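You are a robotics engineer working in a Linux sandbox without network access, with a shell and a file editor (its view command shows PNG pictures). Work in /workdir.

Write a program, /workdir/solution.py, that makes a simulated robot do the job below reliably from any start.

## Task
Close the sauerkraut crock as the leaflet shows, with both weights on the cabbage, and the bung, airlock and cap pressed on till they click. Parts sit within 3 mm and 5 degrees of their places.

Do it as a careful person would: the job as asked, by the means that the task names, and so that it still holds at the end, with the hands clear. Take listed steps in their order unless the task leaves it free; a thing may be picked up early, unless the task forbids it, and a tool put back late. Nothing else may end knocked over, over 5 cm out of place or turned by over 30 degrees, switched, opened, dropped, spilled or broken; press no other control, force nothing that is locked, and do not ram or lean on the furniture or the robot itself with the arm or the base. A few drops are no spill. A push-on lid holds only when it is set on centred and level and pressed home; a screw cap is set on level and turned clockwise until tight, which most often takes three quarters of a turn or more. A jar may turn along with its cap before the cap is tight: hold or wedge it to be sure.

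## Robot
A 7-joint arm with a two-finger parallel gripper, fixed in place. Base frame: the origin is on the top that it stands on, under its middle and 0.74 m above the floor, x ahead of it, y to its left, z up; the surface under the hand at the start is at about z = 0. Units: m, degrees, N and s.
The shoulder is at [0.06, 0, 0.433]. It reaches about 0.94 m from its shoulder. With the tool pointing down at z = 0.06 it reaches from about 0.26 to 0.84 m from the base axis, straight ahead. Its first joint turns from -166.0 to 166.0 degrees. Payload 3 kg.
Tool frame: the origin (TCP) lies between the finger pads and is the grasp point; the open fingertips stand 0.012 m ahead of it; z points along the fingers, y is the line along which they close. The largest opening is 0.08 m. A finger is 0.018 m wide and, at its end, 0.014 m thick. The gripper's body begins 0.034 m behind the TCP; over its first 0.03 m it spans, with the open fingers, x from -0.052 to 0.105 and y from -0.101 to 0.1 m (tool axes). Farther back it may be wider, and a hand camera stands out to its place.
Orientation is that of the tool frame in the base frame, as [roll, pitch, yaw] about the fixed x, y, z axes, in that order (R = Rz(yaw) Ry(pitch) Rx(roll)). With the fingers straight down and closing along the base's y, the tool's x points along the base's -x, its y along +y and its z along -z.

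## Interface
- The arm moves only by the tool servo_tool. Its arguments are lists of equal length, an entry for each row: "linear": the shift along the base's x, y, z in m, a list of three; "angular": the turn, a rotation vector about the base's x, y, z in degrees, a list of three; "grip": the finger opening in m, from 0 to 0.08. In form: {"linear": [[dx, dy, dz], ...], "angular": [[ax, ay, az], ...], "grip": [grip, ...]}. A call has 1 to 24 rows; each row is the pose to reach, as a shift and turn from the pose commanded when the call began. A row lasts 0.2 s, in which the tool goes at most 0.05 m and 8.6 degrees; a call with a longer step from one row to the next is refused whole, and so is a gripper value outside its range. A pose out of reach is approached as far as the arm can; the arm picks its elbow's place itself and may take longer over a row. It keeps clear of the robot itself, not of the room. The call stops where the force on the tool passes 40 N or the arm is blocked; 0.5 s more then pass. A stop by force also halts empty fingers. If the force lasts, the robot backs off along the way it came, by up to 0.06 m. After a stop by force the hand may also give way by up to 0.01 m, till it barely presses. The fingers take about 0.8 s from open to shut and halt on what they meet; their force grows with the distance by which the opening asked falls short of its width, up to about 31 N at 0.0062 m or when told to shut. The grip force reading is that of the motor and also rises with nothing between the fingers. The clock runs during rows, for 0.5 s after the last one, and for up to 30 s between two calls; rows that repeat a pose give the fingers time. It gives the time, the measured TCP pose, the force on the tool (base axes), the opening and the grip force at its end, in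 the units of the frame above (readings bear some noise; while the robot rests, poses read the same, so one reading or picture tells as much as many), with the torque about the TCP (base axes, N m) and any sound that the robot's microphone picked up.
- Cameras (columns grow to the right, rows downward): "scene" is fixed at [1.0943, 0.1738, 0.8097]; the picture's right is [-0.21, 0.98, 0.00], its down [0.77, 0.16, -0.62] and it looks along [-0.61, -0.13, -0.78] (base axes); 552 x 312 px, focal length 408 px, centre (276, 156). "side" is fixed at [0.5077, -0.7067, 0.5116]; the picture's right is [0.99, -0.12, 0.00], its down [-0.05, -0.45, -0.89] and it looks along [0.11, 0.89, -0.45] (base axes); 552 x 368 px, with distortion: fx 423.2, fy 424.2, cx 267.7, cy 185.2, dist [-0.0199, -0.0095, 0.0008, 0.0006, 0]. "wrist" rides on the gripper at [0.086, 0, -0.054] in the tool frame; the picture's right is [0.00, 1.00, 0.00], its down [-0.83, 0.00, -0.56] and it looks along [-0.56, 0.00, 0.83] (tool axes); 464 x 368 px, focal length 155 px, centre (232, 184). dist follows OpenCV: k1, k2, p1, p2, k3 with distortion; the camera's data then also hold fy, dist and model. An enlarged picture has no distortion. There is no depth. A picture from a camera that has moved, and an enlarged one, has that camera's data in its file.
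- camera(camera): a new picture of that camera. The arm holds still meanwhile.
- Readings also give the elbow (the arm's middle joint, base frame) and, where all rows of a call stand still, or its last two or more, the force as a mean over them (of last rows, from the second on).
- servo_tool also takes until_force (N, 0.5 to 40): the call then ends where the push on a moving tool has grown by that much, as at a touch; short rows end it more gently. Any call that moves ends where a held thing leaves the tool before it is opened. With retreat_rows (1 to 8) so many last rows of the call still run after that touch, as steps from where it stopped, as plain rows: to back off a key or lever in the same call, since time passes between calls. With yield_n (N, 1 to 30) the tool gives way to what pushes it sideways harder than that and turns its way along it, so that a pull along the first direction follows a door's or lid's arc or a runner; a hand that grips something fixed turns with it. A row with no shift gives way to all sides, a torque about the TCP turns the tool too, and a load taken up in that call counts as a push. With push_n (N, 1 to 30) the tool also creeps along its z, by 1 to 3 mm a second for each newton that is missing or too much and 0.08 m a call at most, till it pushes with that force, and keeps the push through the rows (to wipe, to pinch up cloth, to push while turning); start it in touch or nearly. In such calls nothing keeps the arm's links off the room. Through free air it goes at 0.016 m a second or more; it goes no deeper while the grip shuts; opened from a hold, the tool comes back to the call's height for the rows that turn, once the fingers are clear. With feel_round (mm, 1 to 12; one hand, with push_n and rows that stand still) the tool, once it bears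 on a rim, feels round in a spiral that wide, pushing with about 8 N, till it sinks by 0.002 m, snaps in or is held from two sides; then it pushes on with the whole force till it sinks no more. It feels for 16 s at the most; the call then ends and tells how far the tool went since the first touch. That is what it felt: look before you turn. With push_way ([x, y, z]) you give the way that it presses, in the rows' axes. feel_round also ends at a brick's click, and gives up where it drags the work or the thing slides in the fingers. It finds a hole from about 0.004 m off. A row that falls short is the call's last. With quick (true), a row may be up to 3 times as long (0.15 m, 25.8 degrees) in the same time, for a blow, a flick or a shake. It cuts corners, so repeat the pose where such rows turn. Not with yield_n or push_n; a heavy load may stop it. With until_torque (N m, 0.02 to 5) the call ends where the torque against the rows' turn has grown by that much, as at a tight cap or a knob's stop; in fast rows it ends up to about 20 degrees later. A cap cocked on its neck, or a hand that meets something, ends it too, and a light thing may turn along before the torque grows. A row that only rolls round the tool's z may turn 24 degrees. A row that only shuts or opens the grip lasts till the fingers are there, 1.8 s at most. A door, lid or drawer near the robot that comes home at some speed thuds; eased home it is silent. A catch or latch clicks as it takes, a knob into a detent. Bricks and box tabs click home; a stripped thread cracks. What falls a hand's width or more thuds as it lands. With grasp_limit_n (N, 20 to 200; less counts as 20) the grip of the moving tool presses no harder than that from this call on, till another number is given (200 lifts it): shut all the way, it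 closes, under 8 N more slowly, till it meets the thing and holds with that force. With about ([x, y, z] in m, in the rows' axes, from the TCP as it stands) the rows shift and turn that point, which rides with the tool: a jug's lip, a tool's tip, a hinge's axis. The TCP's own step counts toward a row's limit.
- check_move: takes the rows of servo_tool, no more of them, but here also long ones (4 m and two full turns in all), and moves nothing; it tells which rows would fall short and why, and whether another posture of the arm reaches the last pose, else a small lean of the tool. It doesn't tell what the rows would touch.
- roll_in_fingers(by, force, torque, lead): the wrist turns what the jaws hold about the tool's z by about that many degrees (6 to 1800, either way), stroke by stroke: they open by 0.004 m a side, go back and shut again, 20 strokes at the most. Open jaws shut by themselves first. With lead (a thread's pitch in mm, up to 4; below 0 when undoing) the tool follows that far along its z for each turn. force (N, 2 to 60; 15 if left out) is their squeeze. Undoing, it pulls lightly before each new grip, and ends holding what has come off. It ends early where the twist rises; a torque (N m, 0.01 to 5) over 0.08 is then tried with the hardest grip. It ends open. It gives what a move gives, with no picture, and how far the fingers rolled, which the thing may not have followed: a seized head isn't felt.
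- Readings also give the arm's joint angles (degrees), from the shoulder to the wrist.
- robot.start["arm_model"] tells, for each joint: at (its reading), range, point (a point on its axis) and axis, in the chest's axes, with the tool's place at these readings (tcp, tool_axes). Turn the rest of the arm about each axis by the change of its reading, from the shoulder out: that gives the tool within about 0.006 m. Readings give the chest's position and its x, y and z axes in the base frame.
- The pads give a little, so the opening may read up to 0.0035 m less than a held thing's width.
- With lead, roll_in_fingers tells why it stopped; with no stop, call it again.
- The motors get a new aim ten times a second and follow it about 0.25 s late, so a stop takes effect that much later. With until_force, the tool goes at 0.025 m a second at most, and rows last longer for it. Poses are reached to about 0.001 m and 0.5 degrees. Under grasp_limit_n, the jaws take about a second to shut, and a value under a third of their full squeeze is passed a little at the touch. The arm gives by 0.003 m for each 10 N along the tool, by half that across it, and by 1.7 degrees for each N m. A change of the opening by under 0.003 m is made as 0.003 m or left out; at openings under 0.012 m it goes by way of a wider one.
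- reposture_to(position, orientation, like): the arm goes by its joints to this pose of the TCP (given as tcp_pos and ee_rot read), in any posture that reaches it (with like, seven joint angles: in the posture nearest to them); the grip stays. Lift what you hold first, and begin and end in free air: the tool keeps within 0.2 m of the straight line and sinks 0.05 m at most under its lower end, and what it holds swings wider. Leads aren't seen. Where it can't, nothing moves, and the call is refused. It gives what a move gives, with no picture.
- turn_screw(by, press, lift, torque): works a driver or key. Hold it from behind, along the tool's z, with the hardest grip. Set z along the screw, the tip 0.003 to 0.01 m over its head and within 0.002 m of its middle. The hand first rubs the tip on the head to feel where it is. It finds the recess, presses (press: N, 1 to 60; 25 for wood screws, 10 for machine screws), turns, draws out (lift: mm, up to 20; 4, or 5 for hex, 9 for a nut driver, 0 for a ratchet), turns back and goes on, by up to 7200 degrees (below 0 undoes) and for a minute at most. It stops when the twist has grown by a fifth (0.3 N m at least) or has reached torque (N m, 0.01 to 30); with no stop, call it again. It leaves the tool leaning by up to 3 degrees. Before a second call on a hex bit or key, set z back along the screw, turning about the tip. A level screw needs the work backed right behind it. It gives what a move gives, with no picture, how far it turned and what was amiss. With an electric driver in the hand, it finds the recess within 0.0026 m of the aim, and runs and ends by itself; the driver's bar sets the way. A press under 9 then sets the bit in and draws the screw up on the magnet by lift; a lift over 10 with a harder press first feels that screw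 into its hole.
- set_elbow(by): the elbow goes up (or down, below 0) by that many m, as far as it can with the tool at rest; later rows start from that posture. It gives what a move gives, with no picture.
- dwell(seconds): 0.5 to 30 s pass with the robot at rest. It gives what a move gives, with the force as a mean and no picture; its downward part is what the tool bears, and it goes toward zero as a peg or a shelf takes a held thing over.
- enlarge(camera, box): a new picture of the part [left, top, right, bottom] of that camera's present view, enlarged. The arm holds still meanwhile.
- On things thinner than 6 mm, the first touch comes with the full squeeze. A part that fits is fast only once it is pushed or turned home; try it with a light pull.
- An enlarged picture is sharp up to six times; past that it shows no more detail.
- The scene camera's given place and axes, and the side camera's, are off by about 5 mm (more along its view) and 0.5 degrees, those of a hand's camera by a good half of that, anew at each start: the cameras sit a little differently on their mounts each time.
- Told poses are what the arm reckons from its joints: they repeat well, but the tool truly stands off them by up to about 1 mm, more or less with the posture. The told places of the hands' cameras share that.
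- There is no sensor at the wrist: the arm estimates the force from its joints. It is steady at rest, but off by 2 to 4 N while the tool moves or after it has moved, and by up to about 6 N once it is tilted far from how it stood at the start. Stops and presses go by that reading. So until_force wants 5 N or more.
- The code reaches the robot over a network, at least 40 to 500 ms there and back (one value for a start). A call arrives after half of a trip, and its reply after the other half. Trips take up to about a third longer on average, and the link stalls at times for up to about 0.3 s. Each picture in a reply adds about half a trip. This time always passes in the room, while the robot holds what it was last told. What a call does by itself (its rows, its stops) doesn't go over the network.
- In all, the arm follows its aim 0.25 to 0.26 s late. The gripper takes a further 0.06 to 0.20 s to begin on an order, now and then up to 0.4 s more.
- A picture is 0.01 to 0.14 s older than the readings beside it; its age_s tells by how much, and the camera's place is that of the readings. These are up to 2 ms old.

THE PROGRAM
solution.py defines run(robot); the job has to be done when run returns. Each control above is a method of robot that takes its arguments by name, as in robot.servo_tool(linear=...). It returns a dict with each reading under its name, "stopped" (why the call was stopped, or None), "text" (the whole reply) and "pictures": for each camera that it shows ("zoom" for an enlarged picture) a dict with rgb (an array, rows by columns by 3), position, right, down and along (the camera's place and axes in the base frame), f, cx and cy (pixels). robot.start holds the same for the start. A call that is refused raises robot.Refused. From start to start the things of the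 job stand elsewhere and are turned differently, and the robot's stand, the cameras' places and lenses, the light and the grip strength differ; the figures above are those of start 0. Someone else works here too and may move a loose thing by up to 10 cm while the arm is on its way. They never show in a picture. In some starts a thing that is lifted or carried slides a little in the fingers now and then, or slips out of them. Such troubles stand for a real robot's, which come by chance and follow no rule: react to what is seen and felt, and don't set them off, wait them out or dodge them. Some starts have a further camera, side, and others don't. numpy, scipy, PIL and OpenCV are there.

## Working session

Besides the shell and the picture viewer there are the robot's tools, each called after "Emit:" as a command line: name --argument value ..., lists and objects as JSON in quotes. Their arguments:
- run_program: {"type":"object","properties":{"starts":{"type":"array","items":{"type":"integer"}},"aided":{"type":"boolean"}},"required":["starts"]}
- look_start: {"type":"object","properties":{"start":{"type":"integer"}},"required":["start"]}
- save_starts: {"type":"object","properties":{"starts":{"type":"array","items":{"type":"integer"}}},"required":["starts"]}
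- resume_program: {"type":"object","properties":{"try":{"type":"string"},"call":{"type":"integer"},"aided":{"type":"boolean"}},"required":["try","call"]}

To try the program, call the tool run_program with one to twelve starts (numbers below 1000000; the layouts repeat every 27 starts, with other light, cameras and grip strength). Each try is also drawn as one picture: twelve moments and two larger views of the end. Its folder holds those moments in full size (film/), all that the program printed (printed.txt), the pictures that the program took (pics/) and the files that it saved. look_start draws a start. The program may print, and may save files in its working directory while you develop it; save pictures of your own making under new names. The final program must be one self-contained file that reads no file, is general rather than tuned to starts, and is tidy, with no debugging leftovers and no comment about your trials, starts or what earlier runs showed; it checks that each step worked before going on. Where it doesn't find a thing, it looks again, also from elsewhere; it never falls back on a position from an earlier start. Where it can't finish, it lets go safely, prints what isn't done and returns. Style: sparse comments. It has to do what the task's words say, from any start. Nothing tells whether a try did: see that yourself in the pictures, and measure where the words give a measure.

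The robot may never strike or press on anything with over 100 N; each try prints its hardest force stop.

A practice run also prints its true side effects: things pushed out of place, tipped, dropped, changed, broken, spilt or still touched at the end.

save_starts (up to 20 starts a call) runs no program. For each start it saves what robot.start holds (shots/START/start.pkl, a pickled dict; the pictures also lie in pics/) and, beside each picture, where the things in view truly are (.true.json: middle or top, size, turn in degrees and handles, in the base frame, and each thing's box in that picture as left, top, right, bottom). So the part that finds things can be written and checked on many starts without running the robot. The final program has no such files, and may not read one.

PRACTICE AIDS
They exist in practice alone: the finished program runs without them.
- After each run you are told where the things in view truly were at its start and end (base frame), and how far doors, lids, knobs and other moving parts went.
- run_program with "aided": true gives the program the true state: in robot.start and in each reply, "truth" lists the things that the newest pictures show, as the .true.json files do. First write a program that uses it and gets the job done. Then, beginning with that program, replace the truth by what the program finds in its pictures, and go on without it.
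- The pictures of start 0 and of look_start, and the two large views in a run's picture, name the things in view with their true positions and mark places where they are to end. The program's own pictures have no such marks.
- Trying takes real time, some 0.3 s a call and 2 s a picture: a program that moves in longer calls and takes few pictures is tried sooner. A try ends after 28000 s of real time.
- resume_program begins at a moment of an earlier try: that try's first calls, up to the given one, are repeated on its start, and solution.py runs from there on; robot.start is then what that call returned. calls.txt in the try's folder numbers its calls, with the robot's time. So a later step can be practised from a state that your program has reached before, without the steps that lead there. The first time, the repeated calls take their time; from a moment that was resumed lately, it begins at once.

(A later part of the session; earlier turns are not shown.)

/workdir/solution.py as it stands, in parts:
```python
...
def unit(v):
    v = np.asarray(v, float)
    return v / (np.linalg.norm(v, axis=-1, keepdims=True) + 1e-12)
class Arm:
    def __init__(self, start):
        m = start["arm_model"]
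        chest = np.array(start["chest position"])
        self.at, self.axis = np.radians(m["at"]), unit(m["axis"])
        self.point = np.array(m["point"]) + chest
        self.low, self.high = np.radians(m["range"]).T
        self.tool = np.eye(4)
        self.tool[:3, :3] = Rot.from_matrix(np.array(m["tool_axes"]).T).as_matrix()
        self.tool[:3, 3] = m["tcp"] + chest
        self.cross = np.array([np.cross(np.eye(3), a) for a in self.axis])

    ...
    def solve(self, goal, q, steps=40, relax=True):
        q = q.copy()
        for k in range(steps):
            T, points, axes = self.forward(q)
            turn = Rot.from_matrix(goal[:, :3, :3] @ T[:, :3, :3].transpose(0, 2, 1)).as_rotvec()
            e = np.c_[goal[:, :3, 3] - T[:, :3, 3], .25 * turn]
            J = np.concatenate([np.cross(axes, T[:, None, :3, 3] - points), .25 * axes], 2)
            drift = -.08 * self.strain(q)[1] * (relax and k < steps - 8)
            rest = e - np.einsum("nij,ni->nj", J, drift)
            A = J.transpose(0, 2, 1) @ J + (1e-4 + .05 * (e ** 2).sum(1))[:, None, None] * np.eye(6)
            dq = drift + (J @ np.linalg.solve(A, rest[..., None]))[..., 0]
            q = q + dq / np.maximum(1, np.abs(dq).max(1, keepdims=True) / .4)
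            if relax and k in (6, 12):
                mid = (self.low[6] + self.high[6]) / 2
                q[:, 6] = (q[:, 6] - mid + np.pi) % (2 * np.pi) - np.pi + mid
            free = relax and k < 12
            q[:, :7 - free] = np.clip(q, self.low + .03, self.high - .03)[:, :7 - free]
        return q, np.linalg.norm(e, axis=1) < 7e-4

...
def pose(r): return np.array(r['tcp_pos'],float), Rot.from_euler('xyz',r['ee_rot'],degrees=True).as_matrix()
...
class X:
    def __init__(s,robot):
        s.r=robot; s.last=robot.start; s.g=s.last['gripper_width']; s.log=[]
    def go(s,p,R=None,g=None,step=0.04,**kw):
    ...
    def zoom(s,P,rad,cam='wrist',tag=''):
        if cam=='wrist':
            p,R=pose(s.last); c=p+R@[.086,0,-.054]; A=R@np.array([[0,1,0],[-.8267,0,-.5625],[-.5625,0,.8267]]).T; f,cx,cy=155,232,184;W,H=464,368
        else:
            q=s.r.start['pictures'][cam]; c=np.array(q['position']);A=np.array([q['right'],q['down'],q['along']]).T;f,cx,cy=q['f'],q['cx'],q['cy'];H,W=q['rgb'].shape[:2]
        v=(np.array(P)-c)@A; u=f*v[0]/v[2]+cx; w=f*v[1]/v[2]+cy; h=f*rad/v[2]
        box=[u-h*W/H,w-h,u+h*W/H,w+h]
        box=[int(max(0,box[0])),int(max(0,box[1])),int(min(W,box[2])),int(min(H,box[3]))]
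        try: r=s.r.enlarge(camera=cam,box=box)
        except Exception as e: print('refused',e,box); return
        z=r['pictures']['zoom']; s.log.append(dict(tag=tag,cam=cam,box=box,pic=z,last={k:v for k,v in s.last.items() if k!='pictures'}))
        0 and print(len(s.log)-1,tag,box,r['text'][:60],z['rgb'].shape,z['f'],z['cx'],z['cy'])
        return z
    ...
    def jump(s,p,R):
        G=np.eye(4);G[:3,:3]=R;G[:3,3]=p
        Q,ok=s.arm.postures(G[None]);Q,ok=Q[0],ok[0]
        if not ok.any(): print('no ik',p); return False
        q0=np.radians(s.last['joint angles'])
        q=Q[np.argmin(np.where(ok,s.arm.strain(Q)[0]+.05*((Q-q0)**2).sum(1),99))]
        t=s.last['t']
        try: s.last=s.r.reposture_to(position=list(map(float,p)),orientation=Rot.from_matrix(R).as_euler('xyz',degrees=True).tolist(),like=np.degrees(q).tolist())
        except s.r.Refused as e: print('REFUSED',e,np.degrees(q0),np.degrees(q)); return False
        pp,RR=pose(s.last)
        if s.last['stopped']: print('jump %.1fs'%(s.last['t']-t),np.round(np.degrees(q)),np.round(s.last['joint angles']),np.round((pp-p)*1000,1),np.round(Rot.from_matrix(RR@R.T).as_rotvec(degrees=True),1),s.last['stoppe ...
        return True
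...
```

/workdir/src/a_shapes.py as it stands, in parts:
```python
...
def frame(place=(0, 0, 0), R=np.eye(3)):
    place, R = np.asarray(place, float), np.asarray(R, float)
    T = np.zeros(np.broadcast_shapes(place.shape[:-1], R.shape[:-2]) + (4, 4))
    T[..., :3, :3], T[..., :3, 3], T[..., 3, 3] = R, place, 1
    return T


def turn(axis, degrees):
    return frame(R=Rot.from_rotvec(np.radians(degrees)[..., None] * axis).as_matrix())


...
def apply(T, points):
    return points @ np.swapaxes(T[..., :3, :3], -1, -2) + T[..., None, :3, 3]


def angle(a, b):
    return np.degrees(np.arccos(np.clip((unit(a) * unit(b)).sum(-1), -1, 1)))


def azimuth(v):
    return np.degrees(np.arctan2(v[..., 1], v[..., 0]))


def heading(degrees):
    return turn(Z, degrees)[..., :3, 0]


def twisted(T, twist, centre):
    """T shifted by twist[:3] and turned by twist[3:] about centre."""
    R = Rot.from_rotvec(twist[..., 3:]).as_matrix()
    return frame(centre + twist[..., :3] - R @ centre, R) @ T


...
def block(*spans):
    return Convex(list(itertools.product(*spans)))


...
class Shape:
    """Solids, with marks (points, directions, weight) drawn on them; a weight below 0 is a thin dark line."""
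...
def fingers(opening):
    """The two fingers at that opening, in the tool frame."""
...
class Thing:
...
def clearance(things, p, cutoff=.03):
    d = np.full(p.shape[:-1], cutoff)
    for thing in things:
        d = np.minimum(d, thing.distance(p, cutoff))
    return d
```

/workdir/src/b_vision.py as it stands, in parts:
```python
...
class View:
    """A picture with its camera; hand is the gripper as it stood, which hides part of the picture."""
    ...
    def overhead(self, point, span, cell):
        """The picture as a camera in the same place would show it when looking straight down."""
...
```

```bash
cd /workdir; cat > src/c_arm.py <<'EOF'


class Arm:
    """Kinematics from the robot's own arm model, for many postures at once."""
    SEEDS = np.radians([[0, 20, 0, 110, 0, 60, 0], [-30, 30, 40, 110, -50, 70, 0], [30, 30, -40, 110, 50, 70, 0],
                        [-20, 30, 20, 110, 80, 70, 0], [20, 30, -20, 110, -80, 70, 0]])
    RADII = np.array([75] * 2 + [70] * 4 + [55] * 4 + [60, 48, 55, 52]) * MM

    def __init__(self, start):
        model, chest = start["arm_model"], np.array(start["chest position"])
        self.at, self.axis, self.point = np.radians(model["at"]), unit(model["axis"]), model["point"] + chest
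        self.low, self.high = np.radians(model["range"]).T
        self.tool = frame(model["tcp"] + chest, Rot.from_matrix(np.transpose(model["tool_axes"])).as_matrix())
        self.foot = self.point[0] * (1, 1, 0)

    def forward(self, q):
        """Tool poses, and a point and the direction of each joint's axis."""
        T, points, axes = frame(np.zeros((len(q), 3))), [], []
        for i, (point, axis) in enumerate(zip(self.point, self.axis)):
            points.append(T[:, :3, :3] @ point + T[:, :3, 3])
            axes.append(T[:, :3, :3] @ axis)
            T = T @ twisted(np.eye(4), np.outer(q[:, i] - self.at[i], np.r_[0, 0, 0, axis]), point)
        return T @ self.tool, np.stack(points, 1), np.stack(axes, 1)

    def balls(self, q):
        """Tool poses and the centres of balls that cover the links."""
        T, points, axes = self.forward(q)
        shoulder, elbow, wrist = points[:, 1], points[:, 3], points[:, 5]
        centres = [shoulder + f * (elbow - shoulder) for f in (.6, 1)]
        centres += [elbow + f * (wrist - elbow) for f in (.2, .4, .6, .8)]
        centres += [wrist + s * axes[:, 5] - back * axes[:, 4] for s in (-.075, .075) for back in (0, .09)]
        centres += [wrist] + [T[:, :3, 3] - back * T[:, :3, 2] for back in (.15, .2, .25)]
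        return T, np.stack(centres, 1)

    def strain(self, q):
        """How awkward the postures are, and the slope of that."""
        low, high = np.maximum(0, .4 - (q - self.low)), np.maximum(0, .4 - (self.high - q))
        w = np.array([0, 0, .5, 0, .15, 0, 0])
        return (w * q ** 2 + 15 * (low ** 2 + high ** 2)).sum(-1), 2 * w * q + 30 * (high - low)

    def solve(self, goals, q, relax=False):
        """Postures for the goals, starting from q; with relax they also drift to less awkward ones."""
        q, steps = np.array(q), 40 if relax else 16
        for k in range(steps):
            T, points, axes = self.forward(q)
            swing = Rot.from_matrix(goals[:, :3, :3] @ T[:, :3, :3].transpose(0, 2, 1)).as_rotvec()
            error = np.c_[goals[:, :3, 3] - T[:, :3, 3], .25 * swing]
            J = np.concatenate([np.cross(axes, T[:, None, :3, 3] - points), .25 * axes], 2)
            drift = -.08 * self.strain(q)[1] * (relax and k < steps - 8)
            rest = error - np.einsum("nij,ni->nj", J, drift)
            A = J.transpose(0, 2, 1) @ J + (1e-4 + .05 * (error ** 2).sum(1))[:, None, None] * np.eye(6)
            step = drift + (J @ np.linalg.solve(A, rest[..., None]))[..., 0]
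            q += step / np.maximum(1, np.abs(step).max(1, keepdims=True) / .4)
            wraps = relax and k < 12
            if wraps:
                middle = (self.low[6] + self.high[6]) / 2
                q[:, 6] = (q[:, 6] - middle + np.pi) % (2 * np.pi) - np.pi + middle
            q[:, :7 - wraps] = np.clip(q, self.low + .03, self.high - .03)[:, :7 - wraps]
        return q, np.linalg.norm(error, axis=1) < .5 * MM

    def postures(self, goals, things):
        """For each goal the least awkward posture that keeps the links clear, and its strain (inf if none)."""
        q, many = np.tile(self.SEEDS, (len(goals), 1)), np.repeat(goals, len(self.SEEDS), 0)
        q[:, 0] += np.radians(azimuth(many[:, :3, 3] - self.foot))
        q, reached = self.solve(many, q, relax=True)
        room = self.link_room(self.balls(q)[1], things)
        cost = np.where(reached & (room > 8 * MM), self.strain(q)[0] + 20 * (.03 - room), np.inf)
        best = cost.reshape(len(goals), -1).argmin(1) + len(self.SEEDS) * np.arange(len(goals))
        return q[best], cost[best]

    def link_room(self, centres, things):
        things = [t for t in things if t.kind != "stand"]
        return np.minimum((np.minimum(clearance(things, centres, .11), centres[..., 2]) - self.RADII).min(-1), .03)


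def skin(solids, step):
    """Points on the surfaces of convex solids."""
    points = []
    for solid in solids:
        for a, b, c in solid.corners[ConvexHull(solid.corners).simplices]:
            n = int(max(np.linalg.norm(b - a), np.linalg.norm(c - a), np.linalg.norm(c - b)) / step) + 2
            points += [a + (i * (b - a) + j * (c - a)) / n for i in range(n + 1) for j in range(n + 1 - i)]
    points = np.vstack([s.corners for s in solids] + [points])
    return points[np.unique(np.round(points / step), axis=0, return_index=True)[1]]


PALM_SKIN = np.vstack([skin(PALM, 14 * MM)] + [s.corners for s in PALM])
FINGER_SKIN = np.vstack([skin(fingers(0), 5 * MM)] + [s.corners for s in fingers(0)])
FINGER_SIDE = np.where(FINGER_SKIN[:, 1:2] < 0, -Y, Y)


def gap(points, tools, things, cutoff=.03):
    """Least distance from these tool-frame points to the things and the table, for each tool pose."""
    p = apply(tools, points)
    if not p.size:
        return np.zeros(p.shape[:-2])
    low, high = p.reshape(-1, 3).min(0) - cutoff, p.reshape(-1, 3).max(0) + cutoff
    spans = [apply(t.pose, t.shape.corners) for t in things]
    near = [t for t, c in zip(things, spans) if (c.min(0) < high).all() and (c.max(0) > low).all()]
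    return np.minimum(clearance(near, p, cutoff), p[..., 2]).min(-1)


def finger_room(tools, opening, things, cutoff=.03):
    return gap(FINGER_SKIN + FINGER_SIDE * opening / 2, tools, things, cutoff)


def hand_room(tools, opening, things, held=None):
    points = PALM_SKIN if held is None else np.vstack([PALM_SKIN, apply(held.pose, held.shape.corners)])
    return np.minimum(gap(points, tools, things), finger_room(tools, opening, things))


def facing(yaw, pitch=0):
    """Tool pointing down with its camera toward yaw, then pitched so that the camera rises."""
    return turn(Z, yaw) @ turn(X, 180) @ turn(Y, pitch)


def route(arm, start, goal, room):
    """Postures to pass through so that straight joint moves stay clear; room(tools) gives the hand's clearance."""
    ends = np.array([start, goal])
    tools = arm.forward(ends)[0]
    stops = []
    for q, tool in zip(ends, tools):
        out = unit((tool[:3, 3] - arm.foot) * (1, 1, 0))
        shifts = [up * Z + by * out for up in (.05, .12, .22, .34) for by in (0, -up / 2, up / 2)]
        raised, reached = arm.solve(frame(shifts) @ tool, np.tile(q, (len(shifts), 1)))
        high = np.r_[np.radians([azimuth(out), 0, 0, 95, 0, 85]), q[6]]
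        stops.append([None, *raised[reached], high])
    ways = [np.array([q for q in (start, a, b, goal) if q is not None]) for a, b in itertools.product(*stops)]
    ways.sort(key=lambda w: (np.abs(np.diff(w, axis=0)) @ (1, 1, .7, 1, .4, .4, .2)).sum() + .15 * len(w))
    tightest = room(ends)
    legs = {}

    def slack(a, b):
        key = a.tobytes() + b.tobytes()
        if key not in legs:
            q = np.linspace(a, b, 3 + int(np.abs(b - a).max() / .05))
            away = np.linalg.norm(arm.forward(q)[0][:, None, :3, 3] - tools[:, :3, 3], axis=2)
            legs[key] = (room(q) - np.minimum(.022, (.7 * tightest - MM + .2 * away).min(1))).min()
        return legs[key]

    return next((way[1:] for way in ways if all(slack(a, b) > 0 for a, b in zip(way, way[1:]))), None)
EOF
cat > src/d_robot.py <<'EOF'


class Trouble(Exception):
    """A step did not go as expected; look again and retry."""


class Body:
    """The robot's motions and pictures, with what it knows to be around it."""

    def __init__(self, robot):
        self.robot, self.arm = robot, Arm(robot.start)
        self.things = [Thing("stand")]
        self.held = None
        self.grip = .08
        self.lens = np.eye(4)
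        self.clicks = 0
        self.note(robot.start)

    def note(self, reply):
        self.reply = reply
        self.tool = frame(reply["tcp_pos"], Rot.from_euler("xyz", reply["ee_rot"], degrees=True).as_matrix())
        self.joints, self.opening = np.radians(reply["joint angles"]), reply["gripper_width"]
        heard = " ".join(line for line in reply["text"].splitlines() if line.startswith("heard"))
        self.clicks += "snap" in heard or "click" in heard
        return reply

    def besides(self, *things):
        return [t for t in self.things if not any(t is other for other in things)]

    def slide(self, goal, step=.03, **options):
        """Straight to the tool pose; tells whether the call was stopped on the way."""
        shift = goal[:3, 3] - self.tool[:3, 3]
        swing = Rot.from_matrix(goal[:3, :3] @ self.tool[:3, :3].T).as_rotvec(degrees=True)
        count = int(max(np.linalg.norm(shift) / step, np.linalg.norm(swing) / 6)) + 1
        for done in range(0, count, 24):
            share = np.arange(1, min(24, count - done) + 1)[:, None] / count
            self.note(self.robot.servo_tool(linear=(share * shift).tolist(), angular=(share * swing).tolist(),
                                            grip=[self.grip] * len(share), **options))
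            if self.reply["stopped"]:
                return True
        return False

    def shift(self, by, step=.03, **options):
        return self.slide(frame(by) @ self.tool, step, **options)

    def set_grip(self, opening, **options):
        self.grip = float(np.clip(opening, 0, .08))
        self.note(self.robot.servo_tool(linear=[[0, 0, 0]], angular=[[0, 0, 0]], grip=[self.grip], **options))

    def room(self, q):
        tools, balls = self.arm.balls(q)
        return np.minimum(hand_room(tools, self.opening, self.things, self.held), self.arm.link_room(balls, self.things))

    def travel(self, goal):
        """By the joints to that posture, round whatever is in the way."""
        way = route(self.arm, self.joints, goal, self.room)
        if way is None:
            raise Trouble("no clear way for the arm")
        for stop in way:
            for q in np.linspace(self.joints, stop, 2 + int(np.abs((stop - self.joints) * (1, 1, 1, 1, 1, 1, .4)).max() / .9))[1:]:
                tool = self.arm.forward(q[None])[0][0]
                try:
                    self.note(self.robot.reposture_to(
                        position=tool[:3, 3].tolist(), like=np.degrees(q).tolist(),
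                        orientation=Rot.from_matrix(tool[:3, :3]).as_euler("xyz", degrees=True).tolist()))
                except self.robot.Refused as refusal:
                    raise Trouble(f"move refused: {refusal}")
                if self.reply["stopped"]:
                    raise Trouble(self.reply["stopped"])

    def view_of(self, picture, wrist=True):
        axes = Rot.from_matrix(np.array([picture["right"], picture["down"], picture["along"]]).T).as_matrix()
        camera, hand = frame(picture["position"], axes), None
        if wrist:
            self.tool = camera @ inv(MOUNT)
            camera, hand = self.tool @ self.lens @ MOUNT, self.hand(self.tool)
        return View(picture["rgb"], camera, picture["f"], (picture["cx"] - .5, picture["cy"] - .5), hand)

    def hand(self, tool):
        return Thing("hand", tool, Shape(PALM[:1] + fingers(self.opening)))

    def photo(self, points=None, margin=0.):
        """A wrist picture, enlarged to show these points with that margin round them."""
        if points is not None:
            v = apply(inv(self.tool @ self.lens @ MOUNT), np.atleast_2d(points))
            depth = np.maximum(v[:, 2:], .02)
            uv, pad = WRIST_FOCAL * v[:, :2] / depth + WRIST_SIZE / 2, WRIST_FOCAL * margin / depth
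            low, high = (uv - pad).min(0), (uv + pad).max(0)
            half = max(((high - low) / WRIST_SIZE).max(), 1 / 5.5) * WRIST_SIZE / 2
            if half[0] < .47 * WRIST_SIZE[0]:
                middle = np.clip((low + high) / 2, half, WRIST_SIZE - half)
                box = np.round(np.r_[middle - half, middle + half]).astype(int).tolist()
                return self.view_of(self.robot.enlarge(camera="wrist", box=box)["pictures"]["zoom"])
        return self.view_of(self.robot.camera(camera="wrist")["pictures"]["wrist"])

    def picture_of(self, thing, margin=.012):
        return self.photo(apply(thing.pose, thing.shape.corners), margin)

    def face(self, point, distance, slant=0, toward=None, subject=None):
        """Brings the camera to look at the point from about that distance, slant degrees from overhead."""
        options = np.array([(yaw, tip, far) for yaw in range(0, 360, 20) for tip in (-30, -15, 0, 15, 30)
                            for far in (1, 1.3)])
        tools = facing(options[:, 0], 34.23 - slant - options[:, 1])
        cameras = tools @ MOUNT
        tools[:, :3, 3] = point - cameras[:, :3, 2] * distance * options[:, 2:] - cameras[:, :3, 3]
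        cost = np.abs(options[:, 1]) / 12 + 4 * (options[:, 2] - 1)
        eyes = (tools @ MOUNT)[:, :3, 3]
        if toward is not None:
            cost += angle((eyes - point) * (1, 1, 0), toward * (1, 1, 0)) / 25
        blocked = clearance(self.besides(subject), np.linspace(point + .012 * Z, eyes, 40)[3:], .012).min(0)
        cost += 3 * (.012 - blocked.clip(0)) / .012
        free = hand_room(tools, self.opening, self.things, self.held) > .025
        if not free.any():
            raise Trouble("no place to look from")
        q, strain = self.arm.postures(tools[free], self.things)
        cost = cost[free] + .5 * strain + .25 * np.abs(q - self.joints).sum(1)
        if not np.isfinite(cost.min()):
            raise Trouble("no place to look from")
        self.travel(q[np.argmin(cost)])
EOF
cat > dev/hooks.py <<'EOF'


# ---- development wrapper ----
import pickle, time
LOG = []
KIND = {'airlock bell':'bell','airlock dust cap':'cap','clear airlock':'airlock','crock leaflet':'leaflet','half moon weight':'weight','rubber bung':'bung','sauerkraut crock':'crock','wooden crock cover':'cover','airlock board':'small board','crock lid board':'large board'}
class Spy:
    def __init__(s, r): s.r = r; s.start = r.start; s.Refused = r.Refused; s.last = {k: v for k, v in r.start.items() if k != 'pictures'}; s.tag = ''; s.n = 0
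    def __getattr__(s, name):
        def call(**kw):
            s.n += 1
            out = getattr(s.r, name)(**kw)
            if name in ('camera', 'enlarge'):
                LOG.append(dict(tag=s.tag, n=s.n, cam=kw['camera'], pic=list(out['pictures'].values())[0], last=s.last, truth=out.get('truth')))
            elif 'tcp_pos' in out:
                s.last = {k: v for k, v in out.items() if k != 'pictures'}
            return out
        return call
EOF
cat > dev/calrun.py <<'EOF'
def run(robot):
    robot=Spy(robot); b=Body(robot)
    b.shift(Z*(.45-b.tool[2,3]))
    b.face(b.arm.foot+.48*heading(45),.62)
    T={}
    for t in robot.camera(camera='wrist')['truth']+robot.start['truth']: T[KIND[t['name']]]=t
    for k in ('leaflet','crock'):
        t=T[k]; b.things.append(Thing(k,frame(np.array(t['centre'])*(1,1,0))@turn(Z,t['yaw'])))
    b.things.append(Thing('x',np.eye(4),Shape([block((-2000,2000),(-2000,2000),(-10,30))])))
    robot.tag='fing'
    for w in (0,.04,.08):
        b.set_grip(w); b.photo([apply(b.tool,np.array([0,s*(w/2+.01),0]))[0] for s in (-1,1)],.02)
    for k,r in TARGETS:
        robot.tag=k; P=np.array(T[k]['centre'])+(k=='crock')*.05*Z
        for az,sl in [(None,0),(0,50),(90,35),(180,50),(270,35)]:
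            try: b.face(P,r,sl,None if az is None else heading(az),subject=b.things[2] if k=='crock' else None)
            except Trouble as e: print(k,az,e); continue
            b.photo(P,np.max(T[k]['size'])/2+.015)
    pickle.dump(LOG+[dict(tag='truth',truth=T)],open('log.pkl','wb'))
TARGETS=[('cover',.2),('weight',.2),('crock',.22),('airlock',.17),('bell',.16),('bung',.16),('cap',.16)]
EOF
cat src/[a-d]_*.py dev/hooks.py dev/calrun.py > solution.py; python3 -c "
exec(open('solution.py').read()); print(len(PALM_SKIN),len(FINGER_SKIN))"
```

```text
496 324
```

Emit:
run_program --starts '[6,3]' --aided true

```text
start 6: the program ran to its end; ended at 191 s after 109 calls; force stops 0; side effects: none; picture: runs/007_start6/film.png
truly, at the start (base frame, m): sauerkraut crock middle [0.395, 0.38, 0.058], turned 12.0 degrees; half moon weight middle [0.241, 0.638, 0.024], turned 86.0 degrees; half moon weight middle [0.235, 0.546, 0.024], turned -94.0 degrees; wooden crock cover middle [0.386, 0.582, 0.025], turned -94.0 degrees; airlock bell middle [0.314, 0.211, 0.029], turned 57.0 degrees; rubber bung middle [0.26, 0.23, 0.022], turned -90.0 degrees; clear airlock middle [0.414, 0.214, 0.019], turned 1.0 degrees; airlock dust cap middle [0.265, 0.138, 0.014], turned -42.0 degrees; airlock board middle [0.3, 0.195, 0.014], turned -90.0 degrees; crock leaflet middle [0.615, 0.455, 0.133], turned -89.0 degrees
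truly, at the end (base frame, m): sauerkraut crock middle [0.395, 0.38, 0.058], turned 12.0 degrees; half moon weight middle [0.241, 0.638, 0.024], turned 86.0 degrees; half moon weight middle [0.235, 0.546, 0.024], turned -94.0 degrees; wooden crock cover middle [0.386, 0.582, 0.025], turned -94.0 degrees; airlock bell middle [0.314, 0.211, 0.029], turned 57.0 degrees; rubber bung middle [0.26, 0.23, 0.022], turned -90.0 degrees; clear airlock middle [0.414, 0.214, 0.019], turned 1.0 degrees; airlock dust cap middle [0.265, 0.138, 0.014], turned -42.0 degrees; airlock board middle [0.3, 0.195, 0.014], turned -90.0 degrees; glass lid board middle [0.195, 0.14, -0.301], turned -90.0 degrees; spring clip middle [0.078, 0.092, -0.281], turned -90.0 degrees; glass lid middle [0.078, 0.195, -0.291], turned -90.0 degrees

start 3: the program ran to its end; ended at 234 s after 121 calls; force stops 0; side effects: none; picture: runs/007_start3/film.png
truly, at the start (base frame, m): sauerkraut crock middle [0.485, 0.073, 0.058], turned -34.0 degrees; half moon weight middle [0.363, -0.146, 0.024], turned -135.0 degrees; half moon weight middle [0.429, -0.08, 0.024], turned 45.0 degrees; wooden crock cover middle [0.291, -0.008, 0.025], turned 45.0 degrees; airlock bell middle [0.543, 0.277, 0.011], turned 35.0 degrees; rubber bung middle [0.643, 0.163, 0.022], turned 45.0 degrees; clear airlock middle [0.536, 0.149, 0.019], turned -129.0 degrees; airlock dust cap middle [0.679, 0.233, 0.014], turned 172.0 degrees; crock lid board middle [0.339, -0.057, 0.004], turned 45.0 degrees; crock leaflet middle [0.286, 0.289, 0.133], turned 49.0 degrees; airlock board middle [0.64, 0.216, 0.014], turned 45.0 degrees
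truly, at the end (base frame, m): sauerkraut crock middle [0.485, 0.073, 0.058], turned -34.0 degrees; half moon weight middle [0.363, -0.146, 0.024], turned -135.0 degrees; half moon weight middle [0.429, -0.08, 0.024], turned 45.0 degrees; wooden crock cover middle [0.291, -0.008, 0.025], turned 45.0 degrees; airlock bell middle [0.543, 0.277, 0.011], turned 35.0 degrees; rubber bung middle [0.643, 0.163, 0.022], turned 45.0 degrees; clear airlock middle [0.536, 0.149, 0.019], turned -129.0 degrees; airlock dust cap middle [0.679, 0.233, 0.014], turned 172.0 degrees; airlock board middle [0.64, 0.216, 0.014], turned 45.0 degrees; crock leaflet middle [0.286, 0.289, 0.133], turned 49.0 degrees; glass lid board middle [0.753, 0.18, -0.301], turned 45.0 degrees; spring clip middle [0.87, 0.132, -0.281], turned 45.0 degrees; glass lid middle [0.797, 0.059, -0.291], turned 45.0 degrees
cover 180 move refused: it found no way there; nothing moved
```

```bash
cd /workdir && ls -la . src dev runs && cat src/a_shapes.py
```

```text
.:
total 76
drwxr-xr-x  8 agent agent  4096 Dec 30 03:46 .
drwxr-xr-x 22 root  root   4096 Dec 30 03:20 ..
drwxr-xr-x  2 agent agent  4096 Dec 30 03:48 dev
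-rw-r--r--  1 agent agent   732 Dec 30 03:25 mont.py
drwxr-xr-x  2 agent agent  4096 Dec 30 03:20 pics
drwxr-xr-x 21 agent agent  4096 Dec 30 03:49 runs
drwxr-xr-x 22 agent agent  4096 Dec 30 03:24 shots
-rw-r--r--  1 agent agent 35826 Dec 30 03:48 solution.py
drwxr-xr-x  2 agent agent  4096 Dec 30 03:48 src
drwxr-xr-x  3 agent agent  4096 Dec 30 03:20 start0
-rw-r--r--  1 agent agent   882 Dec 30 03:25 tab.py

dev:
total 40
drwxr-xr-x 2 agent agent 4096 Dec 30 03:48 .
drwxr-xr-x 8 agent agent 4096 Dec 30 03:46 ..
-rw-r--r-- 1 agent agent 1152 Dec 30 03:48 calrun.py
-rw-r--r-- 1 agent agent 1732 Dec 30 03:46 dv.py
-rw-r--r-- 1 agent agent 2178 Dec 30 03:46 fing.py
-rw-r--r-- 1 agent agent  970 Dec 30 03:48 hooks.py
-rw-r--r-- 1 agent agent 3240 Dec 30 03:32 kin.py
-rw-r--r-- 1 agent agent  221 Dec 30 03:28 lm.py
-rw-r--r-- 1 agent agent  699 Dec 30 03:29 meas.py
-rw-r--r-- 1 agent agent 3663 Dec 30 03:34 xlib.py

runs:
total 84
drwxr-xr-x 21 agent agent 4096 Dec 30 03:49 .
drwxr-xr-x  8 agent agent 4096 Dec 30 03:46 ..
drwxr-xr-x  4 agent agent 4096 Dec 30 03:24 002_start0
drwxr-xr-x  4 agent agent 4096 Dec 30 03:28 003_start0
drwxr-xr-x  4 agent agent 4096 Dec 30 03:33 004_start12
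drwxr-xr-x  4 agent agent 4096 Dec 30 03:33 004_start4
drwxr-xr-x  4 agent agent 4096 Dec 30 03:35 005_start1
drwxr-xr-x  4 agent agent 4096 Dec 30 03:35 005_start10
drwxr-xr-x  4 agent agent 4096 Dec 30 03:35 005_start11
drwxr-xr-x  4 agent agent 4096 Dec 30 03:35 005_start13
drwxr-xr-x  4 agent agent 4096 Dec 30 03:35 005_start15
drwxr-xr-x  4 agent agent 4096 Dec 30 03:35 005_start17
drwxr-xr-x  4 agent agent 4096 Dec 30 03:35 005_start19
drwxr-xr-x  4 agent agent 4096 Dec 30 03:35 005_start27
drwxr-xr-x  4 agent agent 4096 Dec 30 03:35 005_start3
drwxr-xr-x  4 agent agent 4096 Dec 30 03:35 005_start6
drwxr-xr-x  4 agent agent 4096 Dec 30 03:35 005_start7
drwxr-xr-x  4 agent agent 4096 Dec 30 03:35 005_start9
drwxr-xr-x  4 agent agent 4096 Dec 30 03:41 006_start6
drwxr-xr-x  4 agent agent 4096 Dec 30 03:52 007_start3
drwxr-xr-x  4 agent agent 4096 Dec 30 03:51 007_start6

src:
total 48
drwxr-xr-x 2 agent agent  4096 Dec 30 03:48 .
drwxr-xr-x 8 agent agent  4096 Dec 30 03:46 ..
-rw-r--r-- 1 agent agent 10935 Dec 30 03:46 a_shapes.py
-rw-r--r-- 1 agent agent  8933 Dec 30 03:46 b_vision.py
-rw-r--r-- 1 agent agent  7658 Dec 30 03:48 c_arm.py
-rw-r--r-- 1 agent agent  6178 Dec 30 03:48 d_robot.py
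"""Closes the sauerkraut crock: weights, cover, bung, airlock, bell and dust cap, in the leaflet's order.

Parts are found by fitting their known outlines to pictures of the wrist camera. Each is measured before
the grasp, in the hand and after it is set; the next step is always chosen from what was last seen.
"""
import itertools

import cv2
import numpy as np
from scipy.spatial import ConvexHull
from scipy.spatial.transform import Rotation as Rot

MM = 1e-3
X, Y, Z = np.eye(3)


def unit(v):
    v = np.asarray(v, float)
    return v / (np.linalg.norm(v, axis=-1, keepdims=True) + 1e-12)


def frame(place=(0, 0, 0), R=np.eye(3)):
    place, R = np.asarray(place, float), np.asarray(R, float)
    T = np.zeros(np.broadcast_shapes(place.shape[:-1], R.shape[:-2]) + (4, 4))
    T[..., :3, :3], T[..., :3, 3], T[..., 3, 3] = R, place, 1
    return T


def turn(axis, degrees):
    return frame(R=Rot.from_rotvec(np.radians(degrees)[..., None] * axis).as_matrix())


def inv(T):
    return np.linalg.inv(T)


def apply(T, points):
    return points @ np.swapaxes(T[..., :3, :3], -1, -2) + T[..., None, :3, 3]


def angle(a, b):
    return np.degrees(np.arccos(np.clip((unit(a) * unit(b)).sum(-1), -1, 1)))


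def azimuth(v):
    return np.degrees(np.arctan2(v[..., 1], v[..., 0]))


def heading(degrees):
    return turn(Z, degrees)[..., :3, 0]


def twisted(T, twist, centre):
    """T shifted by twist[:3] and turned by twist[3:] about centre."""
    R = Rot.from_rotvec(twist[..., 3:]).as_matrix()
    return frame(centre + twist[..., :3] - R @ centre, R) @ T


def levelled(T, up=Z):
    """T turned the short way about its origin till its z points along up."""
    return frame(T[:3, 3], Rot.align_vectors([up], [T[:3, 2]])[0].as_matrix() @ T[:3, :3])


def polyline(corners, step=2.5 * MM):
    """Points along a polyline, with their directions."""
    points, ways = [], []
    for a, b in zip(corners[:-1], corners[1:]):
        n = max(1, round(np.linalg.norm(b - a) / step))
        points.append(a + (np.arange(n)[:, None] + .5) / n * (b - a))
        ways.append(np.tile(unit(b - a), (n, 1)))
    return np.vstack(points), np.vstack(ways)


def circle(radius, height, count):
    out = heading(np.arange(count) * 360 / count)
    return out * radius + height * Z, np.cross(Z, out)


class Convex:
    """A convex solid given by its corners (mm)."""

    def __init__(self, corners):
        self.corners = np.array(corners, float) * MM
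        self.planes = np.unique(ConvexHull(self.corners).equations.round(7), axis=0)

    def distance(self, p):
        return (p @ self.planes[:, :3].T + self.planes[:, 3]).max(-1)

    def edges(self, eye):
        return []


def block(*spans):
    return Convex(list(itertools.product(*spans)))


class Sweep:
    """A profile (mm, anticlockwise: offset, height, crease weight) swept round z or along a convex plan."""
    CELL = .2 * MM

    def __init__(self, profile, plan=None):
        profile = np.array([tuple(p) + (0,) * (3 - len(p)) for p in profile], float)
        self.profile, self.crease = profile[:, :2] * MM, profile[:, 2]
        self.normals = unit(np.roll(self.profile, -1, 0) - self.profile) @ [[0, -1], [1, 0]]
        self.plan = None if plan is None else np.c_[plan, np.zeros(len(plan))] * MM
        if plan is None:
            self.corners = np.vstack([circle(r, z, 24)[0] for r, z in self.profile])
        else:
            self.sides = np.cross(unit(np.roll(self.plan, -1, 0) - self.plan), Z)
            self.corners = np.vstack([self.plan + z * Z for z in (self.profile[:, 1].min(), self.profile[:, 1].max())])
        section = self.profile - (self.profile[:, :1] == 0) * (plan is None) * np.array([.03, 0])
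        self.origin = section.min(0) - .03
        inside = np.zeros(np.ceil((section.max(0) + .03 - self.origin) / self.CELL).astype(int)[::-1], np.uint8)
        cv2.fillPoly(inside, [np.round((section - self.origin) / self.CELL * 16).astype(np.int32)], 1, shift=4)
        self.table = self.CELL * (cv2.distanceTransform(1 - inside, cv2.DIST_L2, 5)
                                  - cv2.distanceTransform(inside, cv2.DIST_L2, 5) + inside)

    def distance(self, p):
        if self.plan is None:
            r = np.hypot(p[..., 0], p[..., 1])
        else:
            r = (p @ self.sides.T - (self.plan * self.sides).sum(1)).max(-1)
        cell = np.round((np.stack([r, p[..., 2]], -1) - self.origin) / self.CELL)
        near = np.clip(cell, 0, np.array(self.table.shape[::-1]) - 1).astype(int)
        d, beyond = self.table[near[..., 1], near[..., 0]], self.CELL * np.linalg.norm(cell - near, axis=-1)
        return np.where(beyond > 0, np.hypot(d, beyond), d)

    def edges(self, eye):
        """Outline and crease points seen from eye, as (points, directions, weights)."""
        found = []
        for j, (r, z) in enumerate(self.profile):
            before, after = self.normals[j - 1], self.normals[j]
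            if self.plan is None and r > 0:
                p, way = circle(r, z, int(np.clip(2500 * r, 24, 96)))
            elif self.plan is not None and r > -.01:
                p, way = polyline(np.vstack([self.plan, self.plan[0]]), 4 * MM)
                p = p + r * np.cross(way, Z) + z * Z
            else:
                continue
            ray = unit(eye - p)
            a, b = ((ray * (n[0] * np.cross(way, Z) + n[1] * Z)).sum(1) > 0 for n in (before, after))
            convex = before[0] * after[1] > before[1] * after[0]
            found.append((p, way, np.where((a != b) & convex, 1, self.crease[j] * (a & b))))
            r2, z2 = self.profile[(j + 1) % len(self.profile)]
            if self.plan is None and after[0] > .3 and np.hypot(r2 - r, z2 - z) > 3 * MM:
                cosine = (r - after[1] * (eye[2] - z) / after[0]) / max(np.hypot(*eye[:2]), 1e-6)
                for side in (-1, 1) if abs(cosine) < 1 else ():
                    out = heading(azimuth(eye) + side * np.degrees(np.arccos(cosine)))
                    p, way = polyline([out * r + z * Z, out * r2 + z2 * Z], 2 * MM)
                    found.append((p, way, np.ones(len(p))))
        return found


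class Shape:
    """Solids, with marks (points, directions, weight) drawn on them; a weight below 0 is a thin dark line."""

    def __init__(self, solids, marks=(), clear=False):
        self.solids, self.marks, self.clear = solids, marks, clear
        self.corners = np.vstack([s.corners for s in solids])
        self.low, self.high = self.corners.min(0), self.corners.max(0)
        self.centre = (self.low + self.high) / 2

    def distance(self, p, cutoff=.03):
        d = np.full(p.shape[:-1], cutoff)
        near = ((p > self.low - cutoff) & (p < self.high + cutoff)).all(-1)
        if near.any():
            q = p[near]
            d[near] = np.minimum(np.min([s.distance(q) for s in self.solids], 0), cutoff)
        return d

    def edges(self, eye):
        found = [e for s in self.solids for e in s.edges(eye)]
        found += [(p, way, np.full(len(p), weight)) for p, way, weight in self.marks]
        p, way, weight = (np.concatenate(a) for a in zip(*found))
        return p[weight != 0], way[weight != 0], weight[weight != 0]


def board(a, b):
    return Shape([Sweep([(-90, 0), (0, 0), (0, 7.2), (-.8, 8), (-90, 8)], [(a, -b), (a, b), (-a, b), (-a, -b)])])


def crock():
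    body = Sweep([(0, 0), (76, 0), (76, 113), (75.4, 114.4), (74, 115), (68, 115, 1), (65, 72), (0, 72)])
    ear = np.array([(76, -24, 92), (88.5, -12, 92), (88.5, 12, 92), (76, 24, 92)]) * MM
    return Shape([body, block((75, 89), (-22, 22), (86, 96)), block((-89, -75), (-22, 22), (86, 96))],
                 [polyline(ear * (side, side, 1)) + (1,) for side in (1, -1)])


HALF_MOON = [(62 * np.cos(a) - 28, 62 * np.sin(a)) for a in np.linspace(-1.5385, 1.5385, 21)]
SHAPES = {
    "crock": crock(),
    "weight": Shape([
        Sweep([(-40, 0), (-1, 0), (0, 1), (0, 10.8), (-.35, 11.65, .4), (-1.2, 12), (-40, 12)], HALF_MOON),
        Sweep([(0, 11), (10, 11), (10, 29.5), (9.55, 30.55, .4), (8.5, 31), (0, 31)])]),
    "cover": Shape([Sweep([(10.5, 0), (63, 0), (64.5, 2), (64.5, 7), (75, 7), (76, 8), (76, 15), (75.4, 16.4),
                           (74, 17), (22, 17), (22, 31.5), (21.55, 32.55, .3), (20.5, 33), (16.4, 33, .8),
                           (14.5, 30.5), (14.5, 15), (10.5, 15)])]),
    "bung": Shape([Sweep([(4.8, 0, 1), (12.5, 0), (13.6, 1.2), (15.5, 28, 1), (6.5, 28, .7), (4.8, 26)])]),
    "airlock": Shape([Sweep([(3, 0), (4, .5), (4, 18), (8, 18), (8, 20), (4.3, 20), (4.3, 26.5), (19, 36),
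                             (19, 88, 1), (17, 88, .6), (17, 37), (3, 28)])],
                     [circle(19 * MM, 58 * MM, 48) + (-1,)], clear=True),
    "bell": Shape([Sweep([(9.5, 0, 1), (11, 0), (11, 39.5), (10.3, 41.3, .3), (8.5, 42), (0, 42), (0, 40),
                          (9.5, 40)])]),
    "cap": Shape([Sweep([(20, 0, .7), (23, 0), (23, 10), (22.7, 10.7, .6), (22, 11), (0, 11), (0, 9), (20, 9)])]),
    "socket": Shape([Sweep([(0, 0), (13, 0), (13, 19), (12, 20, .3), (6.5, 20), (5, 18.5, .7), (5, 2), (0, 2)])]),
    "large board": board(85, 150),
    "small board": board(70, 80),
    "leaflet": Shape([Convex([(x, y, z) for x in (-210, 210) for y, z in ((-98, 0), (52, 266), (60, 264), (98, 0))])]),
    "stand": Shape([block((-210, 145), (-145, 205), (0, 101))]),
}

PALM = [Convex([(x * s, y * t, z) for s in (-1, 1) for t in (-1, 1)
                for x, y, z in ((18, 96, -34), (22, 103, -44), (32, 104, -100), (32, 104, -135))]),
        block((-53, -25), (-17, 17), (-87, -46)),
        Convex([(x, y, z) for y in (-13, 13) for x, z in ((97, -45), (111, -67), (90, -84), (74, -61))]),
        Convex([(x, y, z) for y in (-7, 7) for x, z in ((30, -98), (30, -85), (88, -63), (90, -76))])]


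def fingers(opening):
    """The two fingers at that opening, in the tool frame."""
    solids = []
    for side in (-1, 1):
        for levels in (((9, 0, 14, 9.5), (6.5, 0, 14, 12), (9, 0, 14, -7)),
                       ((9, 7.5, 15, -7), (10.5, 17, 26, -22), (10.5, 17, 26, -35))):
            solids.append(Convex([(s * x, side * (opening / 2 / MM + y), z) for x, inner, outer, z in levels
                                  for s in (-1, 1) for y in (inner, outer)]))
    return solids


class Thing:
    def __init__(self, kind, pose=np.eye(4), shape=None):
        self.kind, self.pose, self.shape = kind, pose, shape or SHAPES[kind]

    def at(self, pose):
        return Thing(self.kind, pose, self.shape)

    def distance(self, p, cutoff=.03):
        return self.shape.distance((p - self.pose[:3, 3]) @ self.pose[:3, :3], cutoff)

    @property
    def centre(self):
        return apply(self.pose, self.shape.centre)[0]

    @property
    def axis(self):
        return self.pose[:3, 2]


def clearance(things, p, cutoff=.03):
    d = np.full(p.shape[:-1], cutoff)
    for thing in things:
        d = np.minimum(d, thing.distance(p, cutoff))
    return d
```

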